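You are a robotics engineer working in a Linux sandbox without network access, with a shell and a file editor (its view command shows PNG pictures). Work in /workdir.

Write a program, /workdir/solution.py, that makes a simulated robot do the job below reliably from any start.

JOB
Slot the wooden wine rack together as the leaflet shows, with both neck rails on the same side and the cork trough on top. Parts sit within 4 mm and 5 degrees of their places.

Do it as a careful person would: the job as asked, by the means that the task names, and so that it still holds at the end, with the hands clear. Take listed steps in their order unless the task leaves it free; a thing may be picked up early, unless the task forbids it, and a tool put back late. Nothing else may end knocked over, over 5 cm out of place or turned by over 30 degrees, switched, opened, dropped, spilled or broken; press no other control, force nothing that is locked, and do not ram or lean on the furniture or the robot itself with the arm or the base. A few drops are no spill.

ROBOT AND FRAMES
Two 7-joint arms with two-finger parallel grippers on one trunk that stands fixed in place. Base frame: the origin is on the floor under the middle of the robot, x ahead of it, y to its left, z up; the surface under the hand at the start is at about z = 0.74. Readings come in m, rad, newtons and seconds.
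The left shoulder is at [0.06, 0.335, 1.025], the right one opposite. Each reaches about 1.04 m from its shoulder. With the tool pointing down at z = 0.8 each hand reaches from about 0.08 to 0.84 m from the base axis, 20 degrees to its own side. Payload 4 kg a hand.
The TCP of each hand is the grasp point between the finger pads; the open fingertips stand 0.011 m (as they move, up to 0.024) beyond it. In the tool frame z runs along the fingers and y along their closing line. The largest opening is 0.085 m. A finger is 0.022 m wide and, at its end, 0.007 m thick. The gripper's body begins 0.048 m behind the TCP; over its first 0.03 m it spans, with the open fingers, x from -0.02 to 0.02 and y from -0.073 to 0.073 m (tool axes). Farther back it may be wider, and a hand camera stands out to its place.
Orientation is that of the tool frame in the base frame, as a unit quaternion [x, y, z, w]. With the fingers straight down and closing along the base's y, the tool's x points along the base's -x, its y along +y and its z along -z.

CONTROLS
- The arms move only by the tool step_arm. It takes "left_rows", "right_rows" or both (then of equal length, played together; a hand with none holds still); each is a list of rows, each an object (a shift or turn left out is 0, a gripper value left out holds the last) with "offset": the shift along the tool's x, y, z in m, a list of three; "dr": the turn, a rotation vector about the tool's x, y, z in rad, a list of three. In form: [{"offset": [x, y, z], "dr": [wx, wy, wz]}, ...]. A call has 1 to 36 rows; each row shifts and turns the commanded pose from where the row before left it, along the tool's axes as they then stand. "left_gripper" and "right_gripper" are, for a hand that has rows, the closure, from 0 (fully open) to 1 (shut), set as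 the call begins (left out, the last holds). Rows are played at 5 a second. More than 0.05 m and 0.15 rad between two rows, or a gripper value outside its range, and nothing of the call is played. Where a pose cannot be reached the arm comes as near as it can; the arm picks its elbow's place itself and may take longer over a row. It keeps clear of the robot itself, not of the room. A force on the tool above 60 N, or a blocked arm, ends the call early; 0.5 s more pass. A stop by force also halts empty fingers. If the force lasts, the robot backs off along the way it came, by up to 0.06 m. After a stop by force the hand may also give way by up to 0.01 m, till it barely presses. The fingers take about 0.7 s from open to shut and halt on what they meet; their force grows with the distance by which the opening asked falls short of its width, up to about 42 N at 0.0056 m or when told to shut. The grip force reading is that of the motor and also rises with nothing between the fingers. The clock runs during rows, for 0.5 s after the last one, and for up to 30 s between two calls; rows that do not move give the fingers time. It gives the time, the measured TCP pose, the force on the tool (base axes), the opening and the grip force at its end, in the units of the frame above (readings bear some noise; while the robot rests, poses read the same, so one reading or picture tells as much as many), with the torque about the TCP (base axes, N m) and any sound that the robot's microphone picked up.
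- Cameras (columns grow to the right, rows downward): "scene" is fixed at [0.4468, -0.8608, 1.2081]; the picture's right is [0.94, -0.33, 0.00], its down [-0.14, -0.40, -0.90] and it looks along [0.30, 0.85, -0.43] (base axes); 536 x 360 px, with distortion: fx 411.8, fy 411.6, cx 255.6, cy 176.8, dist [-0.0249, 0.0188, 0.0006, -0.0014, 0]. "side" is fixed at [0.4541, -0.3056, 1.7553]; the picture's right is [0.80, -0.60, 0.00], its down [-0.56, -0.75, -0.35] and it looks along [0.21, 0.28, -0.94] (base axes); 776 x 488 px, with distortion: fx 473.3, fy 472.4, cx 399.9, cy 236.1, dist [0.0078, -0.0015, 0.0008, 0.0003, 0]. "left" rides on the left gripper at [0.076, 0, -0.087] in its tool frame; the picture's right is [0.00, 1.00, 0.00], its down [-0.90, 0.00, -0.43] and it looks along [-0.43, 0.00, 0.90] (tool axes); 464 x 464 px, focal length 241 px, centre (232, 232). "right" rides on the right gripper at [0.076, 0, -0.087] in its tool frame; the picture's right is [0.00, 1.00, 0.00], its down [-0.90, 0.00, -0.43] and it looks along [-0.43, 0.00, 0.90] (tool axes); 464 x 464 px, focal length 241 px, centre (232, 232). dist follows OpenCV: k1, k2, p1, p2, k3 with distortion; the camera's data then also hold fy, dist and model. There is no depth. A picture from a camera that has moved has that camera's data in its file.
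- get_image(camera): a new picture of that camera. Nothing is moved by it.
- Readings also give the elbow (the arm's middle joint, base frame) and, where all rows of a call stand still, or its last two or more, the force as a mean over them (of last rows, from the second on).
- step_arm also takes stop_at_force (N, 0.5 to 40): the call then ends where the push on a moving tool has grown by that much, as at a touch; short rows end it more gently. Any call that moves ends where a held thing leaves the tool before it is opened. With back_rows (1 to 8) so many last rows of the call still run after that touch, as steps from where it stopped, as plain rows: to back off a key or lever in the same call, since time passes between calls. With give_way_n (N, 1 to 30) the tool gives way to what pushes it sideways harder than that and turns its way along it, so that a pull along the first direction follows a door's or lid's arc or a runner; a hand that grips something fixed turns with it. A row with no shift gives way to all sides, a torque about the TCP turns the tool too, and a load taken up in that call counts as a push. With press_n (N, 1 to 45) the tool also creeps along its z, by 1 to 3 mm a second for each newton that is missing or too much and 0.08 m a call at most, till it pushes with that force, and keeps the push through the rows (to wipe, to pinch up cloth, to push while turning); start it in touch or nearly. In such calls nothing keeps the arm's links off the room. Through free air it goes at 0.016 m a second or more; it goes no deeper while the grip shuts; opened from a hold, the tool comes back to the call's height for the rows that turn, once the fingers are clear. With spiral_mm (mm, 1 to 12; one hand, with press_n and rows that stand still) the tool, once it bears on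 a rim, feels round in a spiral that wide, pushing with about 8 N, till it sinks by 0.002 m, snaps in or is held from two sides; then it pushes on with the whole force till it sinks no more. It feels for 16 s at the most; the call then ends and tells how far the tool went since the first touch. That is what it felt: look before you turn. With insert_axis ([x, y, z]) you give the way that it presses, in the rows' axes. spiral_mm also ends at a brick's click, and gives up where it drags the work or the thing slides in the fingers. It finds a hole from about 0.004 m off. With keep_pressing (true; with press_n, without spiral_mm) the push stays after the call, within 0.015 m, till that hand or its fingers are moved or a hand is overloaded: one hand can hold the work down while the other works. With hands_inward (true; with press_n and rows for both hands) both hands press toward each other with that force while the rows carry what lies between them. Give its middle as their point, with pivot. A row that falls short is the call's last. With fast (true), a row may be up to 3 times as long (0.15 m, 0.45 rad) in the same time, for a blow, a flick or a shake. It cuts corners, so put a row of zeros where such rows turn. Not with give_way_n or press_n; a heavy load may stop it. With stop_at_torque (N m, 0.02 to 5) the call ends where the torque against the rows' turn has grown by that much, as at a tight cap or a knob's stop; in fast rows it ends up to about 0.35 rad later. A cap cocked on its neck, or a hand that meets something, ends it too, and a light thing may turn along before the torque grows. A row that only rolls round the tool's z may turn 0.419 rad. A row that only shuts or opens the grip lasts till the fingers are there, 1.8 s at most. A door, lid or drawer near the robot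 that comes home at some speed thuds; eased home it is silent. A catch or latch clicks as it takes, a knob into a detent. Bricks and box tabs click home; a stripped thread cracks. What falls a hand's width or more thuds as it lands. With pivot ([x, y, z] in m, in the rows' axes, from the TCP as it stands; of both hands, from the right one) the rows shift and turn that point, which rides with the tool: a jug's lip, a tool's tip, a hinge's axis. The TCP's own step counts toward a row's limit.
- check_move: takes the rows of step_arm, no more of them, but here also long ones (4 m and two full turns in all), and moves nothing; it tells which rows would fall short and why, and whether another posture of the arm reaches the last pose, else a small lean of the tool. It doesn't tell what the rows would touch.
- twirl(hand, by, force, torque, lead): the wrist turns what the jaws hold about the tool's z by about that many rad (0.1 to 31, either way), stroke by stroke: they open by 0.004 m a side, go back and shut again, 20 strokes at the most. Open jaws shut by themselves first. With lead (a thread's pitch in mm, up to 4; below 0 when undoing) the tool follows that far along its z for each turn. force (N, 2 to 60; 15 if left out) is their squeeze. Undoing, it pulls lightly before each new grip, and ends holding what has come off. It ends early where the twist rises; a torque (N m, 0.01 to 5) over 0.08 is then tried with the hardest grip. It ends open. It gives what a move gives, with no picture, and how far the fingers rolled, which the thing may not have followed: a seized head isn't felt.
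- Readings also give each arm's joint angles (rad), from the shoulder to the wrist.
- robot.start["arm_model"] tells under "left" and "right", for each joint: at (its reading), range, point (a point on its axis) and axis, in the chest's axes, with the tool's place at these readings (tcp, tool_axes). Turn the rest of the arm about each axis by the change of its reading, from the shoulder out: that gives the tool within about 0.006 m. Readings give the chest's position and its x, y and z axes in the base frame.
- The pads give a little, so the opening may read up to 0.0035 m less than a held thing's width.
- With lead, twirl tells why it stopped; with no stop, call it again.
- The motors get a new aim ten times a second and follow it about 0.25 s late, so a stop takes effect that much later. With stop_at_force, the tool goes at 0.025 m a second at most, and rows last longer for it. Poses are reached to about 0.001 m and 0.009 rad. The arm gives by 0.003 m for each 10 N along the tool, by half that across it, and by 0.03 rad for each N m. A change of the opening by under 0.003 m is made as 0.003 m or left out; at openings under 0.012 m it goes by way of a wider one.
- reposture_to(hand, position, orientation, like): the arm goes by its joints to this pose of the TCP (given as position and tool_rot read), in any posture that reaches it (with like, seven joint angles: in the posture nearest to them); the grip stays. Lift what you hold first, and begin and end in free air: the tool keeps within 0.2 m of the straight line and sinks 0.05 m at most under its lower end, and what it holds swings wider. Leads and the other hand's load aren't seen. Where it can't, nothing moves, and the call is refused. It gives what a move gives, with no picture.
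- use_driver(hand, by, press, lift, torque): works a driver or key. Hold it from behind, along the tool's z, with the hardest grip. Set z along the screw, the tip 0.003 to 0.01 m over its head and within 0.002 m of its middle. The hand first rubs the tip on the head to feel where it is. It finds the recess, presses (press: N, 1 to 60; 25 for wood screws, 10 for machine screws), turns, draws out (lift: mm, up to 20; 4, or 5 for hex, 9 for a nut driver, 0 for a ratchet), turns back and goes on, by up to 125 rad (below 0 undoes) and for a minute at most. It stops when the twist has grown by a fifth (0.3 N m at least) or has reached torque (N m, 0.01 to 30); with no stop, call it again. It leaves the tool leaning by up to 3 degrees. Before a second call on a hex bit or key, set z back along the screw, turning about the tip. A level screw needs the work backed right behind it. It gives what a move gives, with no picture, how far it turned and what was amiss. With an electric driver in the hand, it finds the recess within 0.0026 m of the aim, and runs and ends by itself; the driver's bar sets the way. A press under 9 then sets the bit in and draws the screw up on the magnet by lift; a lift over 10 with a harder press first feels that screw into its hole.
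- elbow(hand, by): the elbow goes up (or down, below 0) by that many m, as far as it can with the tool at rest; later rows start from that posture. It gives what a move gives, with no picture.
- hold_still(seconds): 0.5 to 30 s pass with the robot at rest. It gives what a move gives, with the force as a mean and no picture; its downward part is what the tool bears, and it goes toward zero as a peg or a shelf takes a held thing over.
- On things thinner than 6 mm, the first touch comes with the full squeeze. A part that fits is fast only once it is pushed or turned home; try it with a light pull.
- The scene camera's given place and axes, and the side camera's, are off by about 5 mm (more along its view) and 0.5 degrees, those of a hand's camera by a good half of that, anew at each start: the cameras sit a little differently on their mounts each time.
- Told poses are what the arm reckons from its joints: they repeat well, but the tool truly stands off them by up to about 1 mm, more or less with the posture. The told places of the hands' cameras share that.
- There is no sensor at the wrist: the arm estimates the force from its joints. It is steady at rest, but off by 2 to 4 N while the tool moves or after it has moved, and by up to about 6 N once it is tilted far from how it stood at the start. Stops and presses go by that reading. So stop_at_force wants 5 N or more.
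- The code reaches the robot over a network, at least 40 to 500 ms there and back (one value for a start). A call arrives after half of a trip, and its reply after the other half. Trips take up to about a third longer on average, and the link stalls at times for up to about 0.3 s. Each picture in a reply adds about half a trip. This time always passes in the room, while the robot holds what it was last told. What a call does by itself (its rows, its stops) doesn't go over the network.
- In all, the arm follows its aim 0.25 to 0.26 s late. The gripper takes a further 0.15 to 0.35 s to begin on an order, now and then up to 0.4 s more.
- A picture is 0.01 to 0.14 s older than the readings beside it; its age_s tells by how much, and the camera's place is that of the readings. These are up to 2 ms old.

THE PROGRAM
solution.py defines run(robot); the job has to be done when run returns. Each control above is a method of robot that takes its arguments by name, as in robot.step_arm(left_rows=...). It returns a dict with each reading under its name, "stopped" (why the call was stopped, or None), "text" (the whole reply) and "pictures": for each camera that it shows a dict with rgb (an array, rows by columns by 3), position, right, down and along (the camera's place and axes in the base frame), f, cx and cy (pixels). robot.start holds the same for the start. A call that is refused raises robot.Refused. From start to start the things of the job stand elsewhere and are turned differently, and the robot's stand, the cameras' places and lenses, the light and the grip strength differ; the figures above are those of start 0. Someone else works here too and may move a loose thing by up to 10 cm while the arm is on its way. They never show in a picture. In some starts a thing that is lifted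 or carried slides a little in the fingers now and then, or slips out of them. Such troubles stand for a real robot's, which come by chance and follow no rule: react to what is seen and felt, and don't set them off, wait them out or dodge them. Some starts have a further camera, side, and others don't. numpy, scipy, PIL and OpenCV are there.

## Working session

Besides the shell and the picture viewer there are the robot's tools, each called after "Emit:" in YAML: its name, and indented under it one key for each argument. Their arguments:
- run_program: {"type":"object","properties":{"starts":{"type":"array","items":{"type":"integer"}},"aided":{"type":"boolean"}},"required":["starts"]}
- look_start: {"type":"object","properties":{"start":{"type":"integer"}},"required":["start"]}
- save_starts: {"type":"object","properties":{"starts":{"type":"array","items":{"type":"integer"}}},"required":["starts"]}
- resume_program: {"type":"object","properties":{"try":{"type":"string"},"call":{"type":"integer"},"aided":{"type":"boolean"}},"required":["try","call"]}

Start 0 reads:
time: 0.0
left_position: [0.4926, 0.2298, 1.0488]
left_tool_rot: [0.0, 1.0, 0.0, 0.0]
left_wrist_force: [0.0, 0.0, 0.0]
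left_wrist_torque: [0.0, 0.0, 0.0]
left_opening: 0.0853
left_finger_force: 0.0
left_joint angles: [-0.044, 0.36, -0.389, 1.436, 0.136, 1.372, 2.791]
left_elbow: [0.2049, 0.3421, 1.4198]
right_position: [0.4752, -0.2646, 1.0183]
right_tool_rot: [0.001, 1.0, 0.0, 0.0]
right_wrist_force: [0.0, 0.0, 0.0]
right_wrist_torque: [0.0, 0.0, 0.0]
right_opening: 0.0853
right_finger_force: 0.1
right_joint angles: [-0.607, 0.583, -1.251, 1.573, 0.56, 1.395, 2.447]
right_elbow: [0.2401, -0.4669, 1.3791]
chest position: [0.0, 0.0001, 1.0248]
chest axes: [[1.0, -0.0004, 0.0], [0.0004, 1.0, 0.0], [0.0, 0.0, 1.0]]
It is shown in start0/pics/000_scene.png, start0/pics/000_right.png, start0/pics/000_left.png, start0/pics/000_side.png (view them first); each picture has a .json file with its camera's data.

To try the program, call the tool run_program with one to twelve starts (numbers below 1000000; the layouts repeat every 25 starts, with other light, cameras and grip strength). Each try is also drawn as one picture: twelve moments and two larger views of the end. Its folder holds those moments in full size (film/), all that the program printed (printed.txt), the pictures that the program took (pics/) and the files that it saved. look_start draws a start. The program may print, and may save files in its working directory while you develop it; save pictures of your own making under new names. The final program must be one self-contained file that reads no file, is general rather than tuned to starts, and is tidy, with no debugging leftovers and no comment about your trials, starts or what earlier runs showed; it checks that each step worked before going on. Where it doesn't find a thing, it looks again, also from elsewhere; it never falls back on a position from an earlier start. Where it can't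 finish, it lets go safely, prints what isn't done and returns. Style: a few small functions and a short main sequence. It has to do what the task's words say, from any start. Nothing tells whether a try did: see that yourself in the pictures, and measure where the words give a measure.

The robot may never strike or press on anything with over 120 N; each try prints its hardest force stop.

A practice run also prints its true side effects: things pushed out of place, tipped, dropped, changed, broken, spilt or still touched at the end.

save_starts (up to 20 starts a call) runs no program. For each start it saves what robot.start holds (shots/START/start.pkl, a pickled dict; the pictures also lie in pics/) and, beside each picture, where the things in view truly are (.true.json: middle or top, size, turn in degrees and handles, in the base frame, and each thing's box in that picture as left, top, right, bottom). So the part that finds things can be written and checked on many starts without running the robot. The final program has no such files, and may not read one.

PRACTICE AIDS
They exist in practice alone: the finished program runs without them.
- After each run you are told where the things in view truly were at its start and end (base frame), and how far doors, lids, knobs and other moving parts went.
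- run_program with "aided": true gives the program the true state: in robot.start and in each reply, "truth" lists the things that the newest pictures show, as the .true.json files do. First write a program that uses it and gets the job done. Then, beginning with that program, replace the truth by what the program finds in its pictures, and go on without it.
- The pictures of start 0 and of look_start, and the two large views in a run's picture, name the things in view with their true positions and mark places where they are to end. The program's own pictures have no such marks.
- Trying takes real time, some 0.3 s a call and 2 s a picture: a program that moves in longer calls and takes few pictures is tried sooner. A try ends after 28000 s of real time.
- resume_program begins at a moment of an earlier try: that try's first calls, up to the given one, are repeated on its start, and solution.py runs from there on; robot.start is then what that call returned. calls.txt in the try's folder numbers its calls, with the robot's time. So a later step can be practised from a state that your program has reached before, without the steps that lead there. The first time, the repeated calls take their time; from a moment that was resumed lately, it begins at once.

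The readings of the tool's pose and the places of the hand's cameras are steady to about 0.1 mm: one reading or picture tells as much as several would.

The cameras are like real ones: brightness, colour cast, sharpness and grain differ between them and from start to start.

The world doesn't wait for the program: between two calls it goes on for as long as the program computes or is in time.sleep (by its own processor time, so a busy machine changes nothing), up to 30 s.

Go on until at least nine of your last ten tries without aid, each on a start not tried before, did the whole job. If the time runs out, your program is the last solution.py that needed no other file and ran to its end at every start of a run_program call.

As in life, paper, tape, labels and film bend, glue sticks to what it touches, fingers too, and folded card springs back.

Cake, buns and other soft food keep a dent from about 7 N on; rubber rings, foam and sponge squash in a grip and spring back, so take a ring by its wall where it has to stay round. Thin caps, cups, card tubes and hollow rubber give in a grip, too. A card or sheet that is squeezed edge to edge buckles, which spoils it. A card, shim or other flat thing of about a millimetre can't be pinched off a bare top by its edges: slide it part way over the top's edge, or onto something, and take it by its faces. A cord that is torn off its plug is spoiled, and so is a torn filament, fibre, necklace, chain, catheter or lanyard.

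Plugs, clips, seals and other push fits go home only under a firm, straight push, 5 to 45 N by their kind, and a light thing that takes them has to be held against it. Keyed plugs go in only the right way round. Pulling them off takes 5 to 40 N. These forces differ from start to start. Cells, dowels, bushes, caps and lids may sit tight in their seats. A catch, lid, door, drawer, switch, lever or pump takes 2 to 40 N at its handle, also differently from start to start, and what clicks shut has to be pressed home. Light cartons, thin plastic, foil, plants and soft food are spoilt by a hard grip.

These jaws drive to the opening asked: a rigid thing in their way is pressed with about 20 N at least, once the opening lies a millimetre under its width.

```bash
cd /workdir; ls -laR . | head -60; cat start0/pics/*.json | head -100; nproc; free -g; python3 -V
```

```text
.:
total 16
drwxr-xr-x  4 agent agent 4096 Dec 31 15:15 .
drwxr-xr-x 22 root  root  4096 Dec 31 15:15 ..
drwxr-xr-x  2 agent agent 4096 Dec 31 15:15 pics
drwxr-xr-x  3 agent agent 4096 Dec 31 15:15 start0

./pics:
total 8
drwxr-xr-x 2 agent agent 4096 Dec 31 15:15 .
drwxr-xr-x 4 agent agent 4096 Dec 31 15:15 ..

./start0:
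total 12
drwxr-xr-x 3 agent agent 4096 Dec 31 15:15 .
drwxr-xr-x 4 agent agent 4096 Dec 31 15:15 ..
drwxr-xr-x 2 agent agent 4096 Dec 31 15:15 pics

./start0/pics:
total 1492
drwxr-xr-x 2 agent agent   4096 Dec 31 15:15 .
drwxr-xr-x 3 agent agent   4096 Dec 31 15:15 ..
-rw-r--r-- 1 agent agent    194 Jan  1  1970 000_left.json
-rw-r--r-- 1 agent agent 269847 Jan  1  1970 000_left.png
-rw-r--r-- 1 agent agent    196 Jan  1  1970 000_right.json
-rw-r--r-- 1 agent agent 297943 Jan  1  1970 000_right.png
-rw-r--r-- 1 agent agent    278 Jan  1  1970 000_scene.json
-rw-r--r-- 1 agent agent 314875 Jan  1  1970 000_scene.png
-rw-r--r-- 1 agent agent    277 Jan  1  1970 000_side.json
-rw-r--r-- 1 agent agent 615155 Jan  1  1970 000_side.png
{"position": [0.4161, 0.2298, 1.1359], "right": [-0.0002, 1.0, 0.0008], "down": [0.9033, -0.0003, 0.429], "along": [0.429, 0.0008, -0.9033], "f": 241.0, "cx": 232.0, "cy": 232.0, "age_s": 0.039}{"position": [0.3986, -0.2645, 1.1053], "right": [0.0014, 1.0, 0.0009], "down": [0.9029, -0.0016, 0.4298], "along": [0.4298, 0.0002, -0.9029], "f": 241.0, "cx": 232.0, "cy": 232.0, "age_s": 0.026}{"position": [0.4468, -0.8608, 1.2081], "right": [0.9446, -0.3283, 0.0], "down": [-0.1407, -0.4049, -0.9035], "along": [0.2966, 0.8534, -0.4287], "f": 411.8, "cx": 255.6, "cy": 176.8, "fy": 411.6, "dist": [-0.0249, 0.0188, 0.0006, -0.0014, 0], "model": "radial", "age_s": 0.083}{"position": [0.4541, -0.3056, 1.7553], "right": [0.8017, -0.5977, 0.0], "down": [-0.5601, -0.7513, -0.3491], "along": [0.2087, 0.2799, -0.9371], "f": 473.3, "cx": 399.9, "cy": 236.1, "fy": 472.4, "dist": [0.0078, -0.0015, 0.0008, 0.0003, 0], "model": "radial", "age_s": 0.047}2
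               total        used        free      shared  buff/cache   available
Mem:               3           0           3           0           0           3
Swap:              0           0           0
Python 3.13.15
```

View /workdir/start0/pics/000_scene.png

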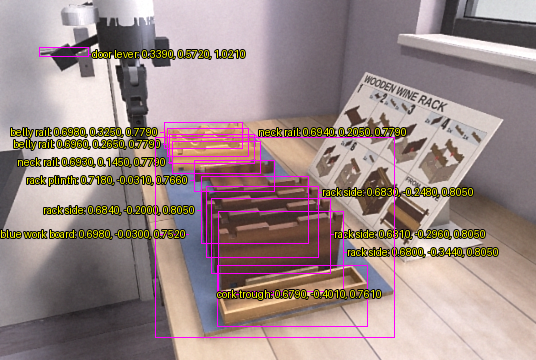

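View /workdir/start0/pics/000_side.png

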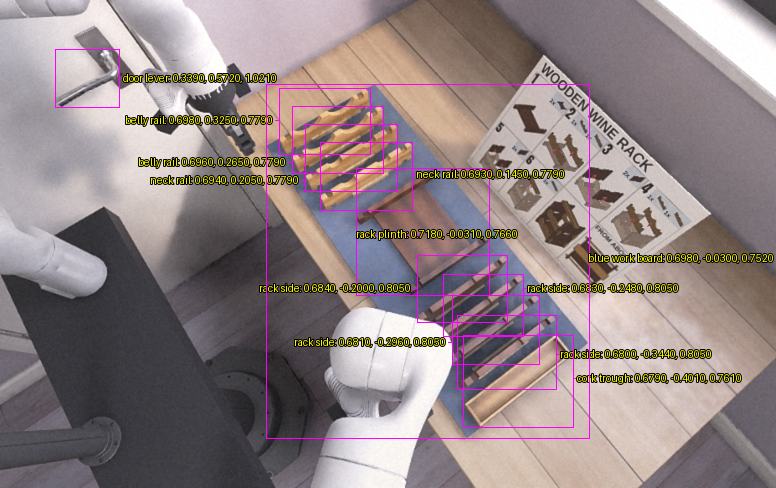

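View /workdir/start0/pics/000_left.png

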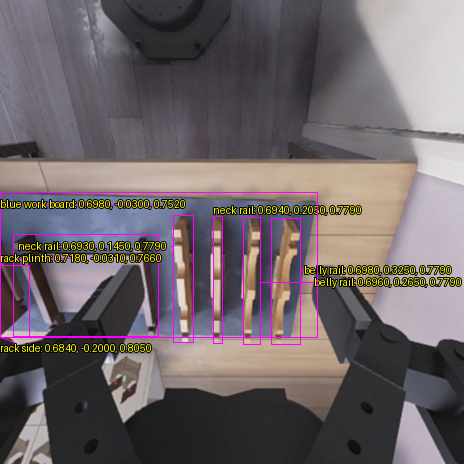

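View /workdir/start0/pics/000_right.png

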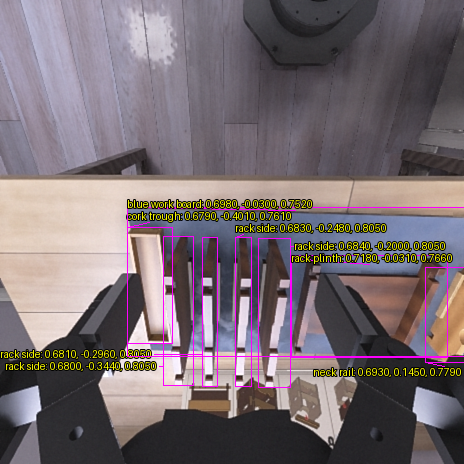

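Emit:
save_starts:
  starts: [0,1,2,3,4,5,6,7,8,9,10,11]

```text
shots/0: start.pkl, pics/000_scene.true.json, pics/000_right.true.json, pics/000_left.true.json, pics/000_side.true.json
shots/1: start.pkl, pics/000_scene.true.json, pics/000_right.true.json, pics/000_left.true.json, pics/000_side.true.json
shots/2: start.pkl, pics/000_scene.true.json, pics/000_right.true.json, pics/000_left.true.json, pics/000_side.true.json
shots/3: start.pkl, pics/000_scene.true.json, pics/000_right.true.json, pics/000_left.true.json, pics/000_side.true.json
shots/4: start.pkl, pics/000_scene.true.json, pics/000_right.true.json, pics/000_left.true.json, pics/000_side.true.json
shots/5: start.pkl, pics/000_scene.true.json, pics/000_right.true.json, pics/000_left.true.json, pics/000_side.true.json
shots/6: start.pkl, pics/000_scene.true.json, pics/000_right.true.json, pics/000_left.true.json, pics/000_side.true.json
shots/7: start.pkl, pics/000_scene.true.json, pics/000_right.true.json, pics/000_left.true.json, pics/000_side.true.json
shots/8: start.pkl, pics/000_scene.true.json, pics/000_right.true.json, pics/000_left.true.json, pics/000_side.true.json
shots/9: start.pkl, pics/000_scene.true.json, pics/000_right.true.json, pics/000_left.true.json, pics/000_side.true.json
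shots/10: start.pkl, pics/000_scene.true.json, pics/000_right.true.json, pics/000_left.true.json, pics/000_side.true.json
shots/11: start.pkl, pics/000_scene.true.json, pics/000_right.true.json, pics/000_left.true.json, pics/000_side.true.json
```

```bash
cd /workdir; ls shots/0 shots/0/pics; cat shots/0/pics/000_side.true.json; echo; python3 -c "
import pickle
s=pickle.load(open('shots/0/start.pkl','rb'))
for k,v in s.items():
    if k=='pictures':
        for c,p in v.items(): print(c,{a:(b if a!='rgb' else b.shape) for a,b in p.items()})
    else: print(k,repr(v))
"; pip list 2>/dev/null
```

```text
shots/0:
pics
start.pkl

shots/0/pics:
000_left.json
000_left.png
000_left.true.json
000_right.json
000_right.png
000_right.true.json
000_scene.json
000_scene.png
000_scene.true.json
000_side.json
000_side.png
000_side.true.json
{"time_s": 0.0, "things": [{"name": "rack plinth", "centre": [0.718, -0.031, 0.766], "size": [0.212, 0.21, 0.034], "yaw": -92.0, "tilt": 0, "foot_top_z": [0.749, 0.783], "box": [356, 168, 489, 295]}, {"name": "neck rail", "centre": [0.693, 0.145, 0.779], "size": [0.24, 0.012, 0.06], "yaw": -2.0, "tilt": 0, "foot_top_z": [0.749, 0.809], "box": [320, 142, 412, 210]}, {"name": "belly rail", "centre": [0.696, 0.265, 0.779], "size": [0.24, 0.012, 0.06], "yaw": -2.0, "tilt": 0, "foot_top_z": [0.749, 0.809], "box": [292, 106, 383, 173]}, {"name": "rack side", "centre": [0.684, -0.2, 0.805], "size": [0.21, 0.012, 0.112], "yaw": -2.0, "tilt": 0, "foot_top_z": [0.749, 0.861], "box": [417, 255, 507, 322]}, {"name": "rack side", "centre": [0.683, -0.248, 0.805], "size": [0.21, 0.012, 0.112], "yaw": -2.0, "tilt": 0, "foot_top_z": [0.749, 0.861], "box": [443, 274, 523, 336]}, {"name": "neck rail", "centre": [0.694, 0.205, 0.779], "size": [0.24, 0.012, 0.06], "yaw":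 -2.0, "tilt": 0, "foot_top_z": [0.749, 0.809], "box": [305, 124, 397, 191]}, {"name": "belly rail", "centre": [0.698, 0.325, 0.779], "size": [0.24, 0.012, 0.06], "yaw": -2.0, "tilt": 0, "foot_top_z": [0.749, 0.809], "box": [279, 88, 370, 154]}, {"name": "rack side", "centre": [0.681, -0.296, 0.805], "size": [0.21, 0.012, 0.112], "yaw": -2.0, "tilt": 0, "foot_top_z": [0.749, 0.861], "box": [452, 295, 539, 364]}, {"name": "rack side", "centre": [0.68, -0.344, 0.805], "size": [0.21, 0.012, 0.112], "yaw": -2.0, "tilt": 0, "foot_top_z": [0.749, 0.861], "box": [457, 315, 556, 389]}, {"name": "cork trough", "centre": [0.679, -0.401, 0.761], "size": [0.236, 0.05, 0.024], "yaw": -2.0, "tilt": 0, "foot_top_z": [0.749, 0.773], "box": [463, 335, 573, 427]}, {"name": "door lever", "centre": [0.339, 0.572, 1.021], "handles": [[0.308, 0.494, 1.022]], "moves": "turns", "axis": [0.0, -1.0, 0.0], "pivot": [0.378, 0.552, 1.02], "now": -0.0, "shut_open": [0.0, 40.0], "box": [55, 49, 119, 107]}, {"name": "blue work board", "centre": [0.698, -0.03, 0.752], "size": [0.8, 0.32, 0.025], "yaw": -92.0, "tilt": 0, "foot_top_z": [0.74, 0.765], "box": [266, 84, 589, 438]}]}
stopped None
text 'time: 0.0\nleft_position: [0.4926, 0.2298, 1.0488]\nleft_tool_rot: [0.0, 1.0, 0.0, 0.0]\nleft_wrist_force: [0.0, 0.0, 0.0]\nleft_wrist_torque: [0.0, 0.0, 0.0]\nleft_opening: 0.0853\nleft_finger_force: 0.0\nleft_joint angles: [-0.044, 0.36, -0.389, 1.436, 0.136, 1.372, 2.791]\nleft_elbow: [0.2049, 0.3421, 1.4198]\nright_position: [0.4752, -0.2646, 1.0183]\nright_tool_rot: [0.001, 1.0, 0.0, 0.0]\nright_wrist_force: [0.0, 0.0, 0.0]\nright_wrist_torque: [0.0, 0.0, 0.0]\nright_opening: 0.0853\nright_finger_force: 0.1\nright_joint angles: [-0.607, 0.583, -1.251, 1.573, 0.56, 1.395, 2.447]\nright_elbow: [0.2401, -0.4669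, 1.3791]\nchest position: [0.0, 0.0001, 1.0248]\nchest axes: [[1.0, -0.0004, 0.0], [0.0004, 1.0, 0.0], [0.0, 0.0, 1.0]]'
time 0.0
left_position [0.4926, 0.2298, 1.0488]
left_tool_rot [0.0, 1.0, 0.0, 0.0]
left_wrist_force [0.0, 0.0, 0.0]
left_wrist_torque [0.0, 0.0, 0.0]
left_opening 0.0853
left_finger_force 0.0
left_joint angles [-0.044, 0.36, -0.389, 1.436, 0.136, 1.372, 2.791]
left_elbow [0.2049, 0.3421, 1.4198]
right_position [0.4752, -0.2646, 1.0183]
right_tool_rot [0.001, 1.0, 0.0, 0.0]
right_wrist_force [0.0, 0.0, 0.0]
right_wrist_torque [0.0, 0.0, 0.0]
right_opening 0.0853
right_finger_force 0.1
right_joint angles [-0.607, 0.583, -1.251, 1.573, 0.56, 1.395, 2.447]
right_elbow [0.2401, -0.4669, 1.3791]
chest position [0.0, 0.0001, 1.0248]
chest axes [[1.0, -0.0004, 0.0], [0.0004, 1.0, 0.0], [0.0, 0.0, 1.0]]
scene {'position': array([ 0.4468, -0.8608,  1.2081]), 'right': array([ 0.9446, -0.3283,  0.    ]), 'down': array([-0.1407, -0.4049, -0.9035]), 'along': array([ 0.2966,  0.8534, -0.4287]), 'f': 411.8, 'cx': 255.6, 'cy': 176.8, 'fy': 411.6, 'dist': array([-0.0249,  0.0188,  0.0006, -0.0014,  0.    ]), 'model': 'radial', 'age_s': 0.083, 'rgb': (360, 536, 3)}
right {'position': array([ 0.3986, -0.2645,  1.1053]), 'right': array([1.4e-03, 1.0e+00, 9.0e-04]), 'down': array([ 0.9029, -0.0016,  0.4298]), 'along': array([ 4.298e-01,  2.000e-04, -9.029e-01]), 'f': 241.0, 'cx': 232.0, 'cy': 232.0, 'age_s': 0.026, 'rgb': (464, 464, 3)}
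left {'position': array([0.4161, 0.2298, 1.1359]), 'right': array([-2.e-04,  1.e+00,  8.e-04]), 'down': array([ 9.033e-01, -3.000e-04,  4.290e-01]), 'along': array([ 4.290e-01,  8.000e-04, -9.033e-01]), 'f': 241.0, 'cx': 232.0, 'cy': 232.0, 'age_s': 0.039, 'rgb': (464, 464, 3)}
side {'position': array([ 0.4541, -0.3056,  1.7553]), 'right': array([ 0.8017, -0.5977,  0.    ]), 'down': array([-0.5601, -0.7513, -0.3491]), 'along': array([ 0.2087,  0.2799, -0.9371]), 'f': 473.3, 'cx': 399.9, 'cy': 236.1, 'fy': 472.4, 'dist': array([ 0.0078, -0.0015,  0.0008,  0.0003,  0.    ]), 'model': 'radial', 'age_s': 0.047, 'rgb': (488, 776, 3)}
arm_model {'left': {'at': [-0.04381, 0.35901, -0.39008, 1.4371, 0.13666, 1.372, 2.79026], 'range': [[-3.05433, 3.05433], [-2.19911, 2.19911], [-3.05433, 3.05433], [0.03491, 2.53073], [-3.05433, 3.05433], [-2.04204, 2.04204], [-3.05433, 3.05433]], 'point': [[0.06, 0.33, -0.1284], [0.0598, 0.3354, 0.0], [0.1333, 0.345, 0.197], [0.2052, 0.3422, 0.3948], [0.395, 0.266, 0.3545], [0.4925, 0.2302, 0.3336], [0.4925, 0.23, 0.1662]], 'axis': [[0.0, 0.0, -1.0], [-0.0437, 0.999, 0.0], [0.351, 0.0154, 0.9363], [0.3152, 0.9396, -0.1336], [0.9206, -0.3369, -0.1973], [0.3436, 0.9391, -0.0001], [0.0002, -0.0002, -1.0]], 'slides': [False, False, False, False, False, False, False], 'tcp': [0.4925, 0.2299, 0.0241], 'tool_axes': [[-1.0, -0.0006, -0.0002], [-0.0006, 1.0, -0.0002], [0.0002, -0.0002, -1.0]]}, 'right': {'at': [-0.60772, 0.58294, -1.25123, 1.57272, 0.5599, 1.39469, 2.44625], 'range': [[-3.05433, 3.05433], [-2.19911, 2.19911], [-3.05433, 3.05433], [0.03491, 2.53073], [-3.05433, 3.05433], [-2.04204, 2.04204], [-3.05433, 3.05433]], 'point': [[0.06, -0.33, -0.1284], [0.0569, -0.3344, 0.0], [0.1484, -0.4058, 0.1756], [0.2405, -0.4674, 0.3546], [0.3951, -0.3315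, 0.3215], [0.4752, -0.2646, 0.303], [0.4752, -0.2644, 0.1356]], 'axis': [[0.0, 0.0, 1.0], [0.571, 0.8209, 0.0], [-0.452, 0.3144, -0.8348], [-0.4712, 0.7105, 0.5227], [-0.7565, -0.6302, 0.1746], [-0.6401, 0.7683, -0.0003], [-0.0007, -0.0002, 1.0]], 'slides': [False, False, False, False, False, False, False], 'tcp': [0.4753, -0.2644, -0.0065], 'tool_axes': [[-1.0, 0.0007, -0.0007], [0.0007, 1.0, 0.0002], [0.0007, 0.0002, -1.0]]}}
```

Emit:
save_starts:
  starts: [12,13,14,15,16,17,18,19,20,21,22,23,24]

```text
shots/12: start.pkl, pics/000_scene.true.json, pics/000_right.true.json, pics/000_left.true.json, pics/000_side.true.json
shots/13: start.pkl, pics/000_scene.true.json, pics/000_right.true.json, pics/000_left.true.json, pics/000_side.true.json
shots/14: start.pkl, pics/000_scene.true.json, pics/000_right.true.json, pics/000_left.true.json, pics/000_side.true.json
shots/15: start.pkl, pics/000_scene.true.json, pics/000_right.true.json, pics/000_left.true.json, pics/000_side.true.json
shots/16: start.pkl, pics/000_scene.true.json, pics/000_right.true.json, pics/000_left.true.json, pics/000_side.true.json
shots/17: start.pkl, pics/000_scene.true.json, pics/000_right.true.json, pics/000_left.true.json, pics/000_side.true.json
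shots/18: start.pkl, pics/000_scene.true.json, pics/000_right.true.json, pics/000_left.true.json, pics/000_side.true.json
shots/19: start.pkl, pics/000_scene.true.json, pics/000_right.true.json, pics/000_left.true.json, pics/000_side.true.json
shots/20: start.pkl, pics/000_scene.true.json, pics/000_right.true.json, pics/000_left.true.json, pics/000_side.true.json
shots/21: start.pkl, pics/000_scene.true.json, pics/000_right.true.json, pics/000_left.true.json, pics/000_side.true.json
shots/22: start.pkl, pics/000_scene.true.json, pics/000_right.true.json, pics/000_left.true.json, pics/000_side.true.json
shots/23: start.pkl, pics/000_scene.true.json, pics/000_right.true.json, pics/000_left.true.json, pics/000_side.true.json
shots/24: start.pkl, pics/000_scene.true.json, pics/000_right.true.json, pics/000_left.true.json, pics/000_side.true.json
```

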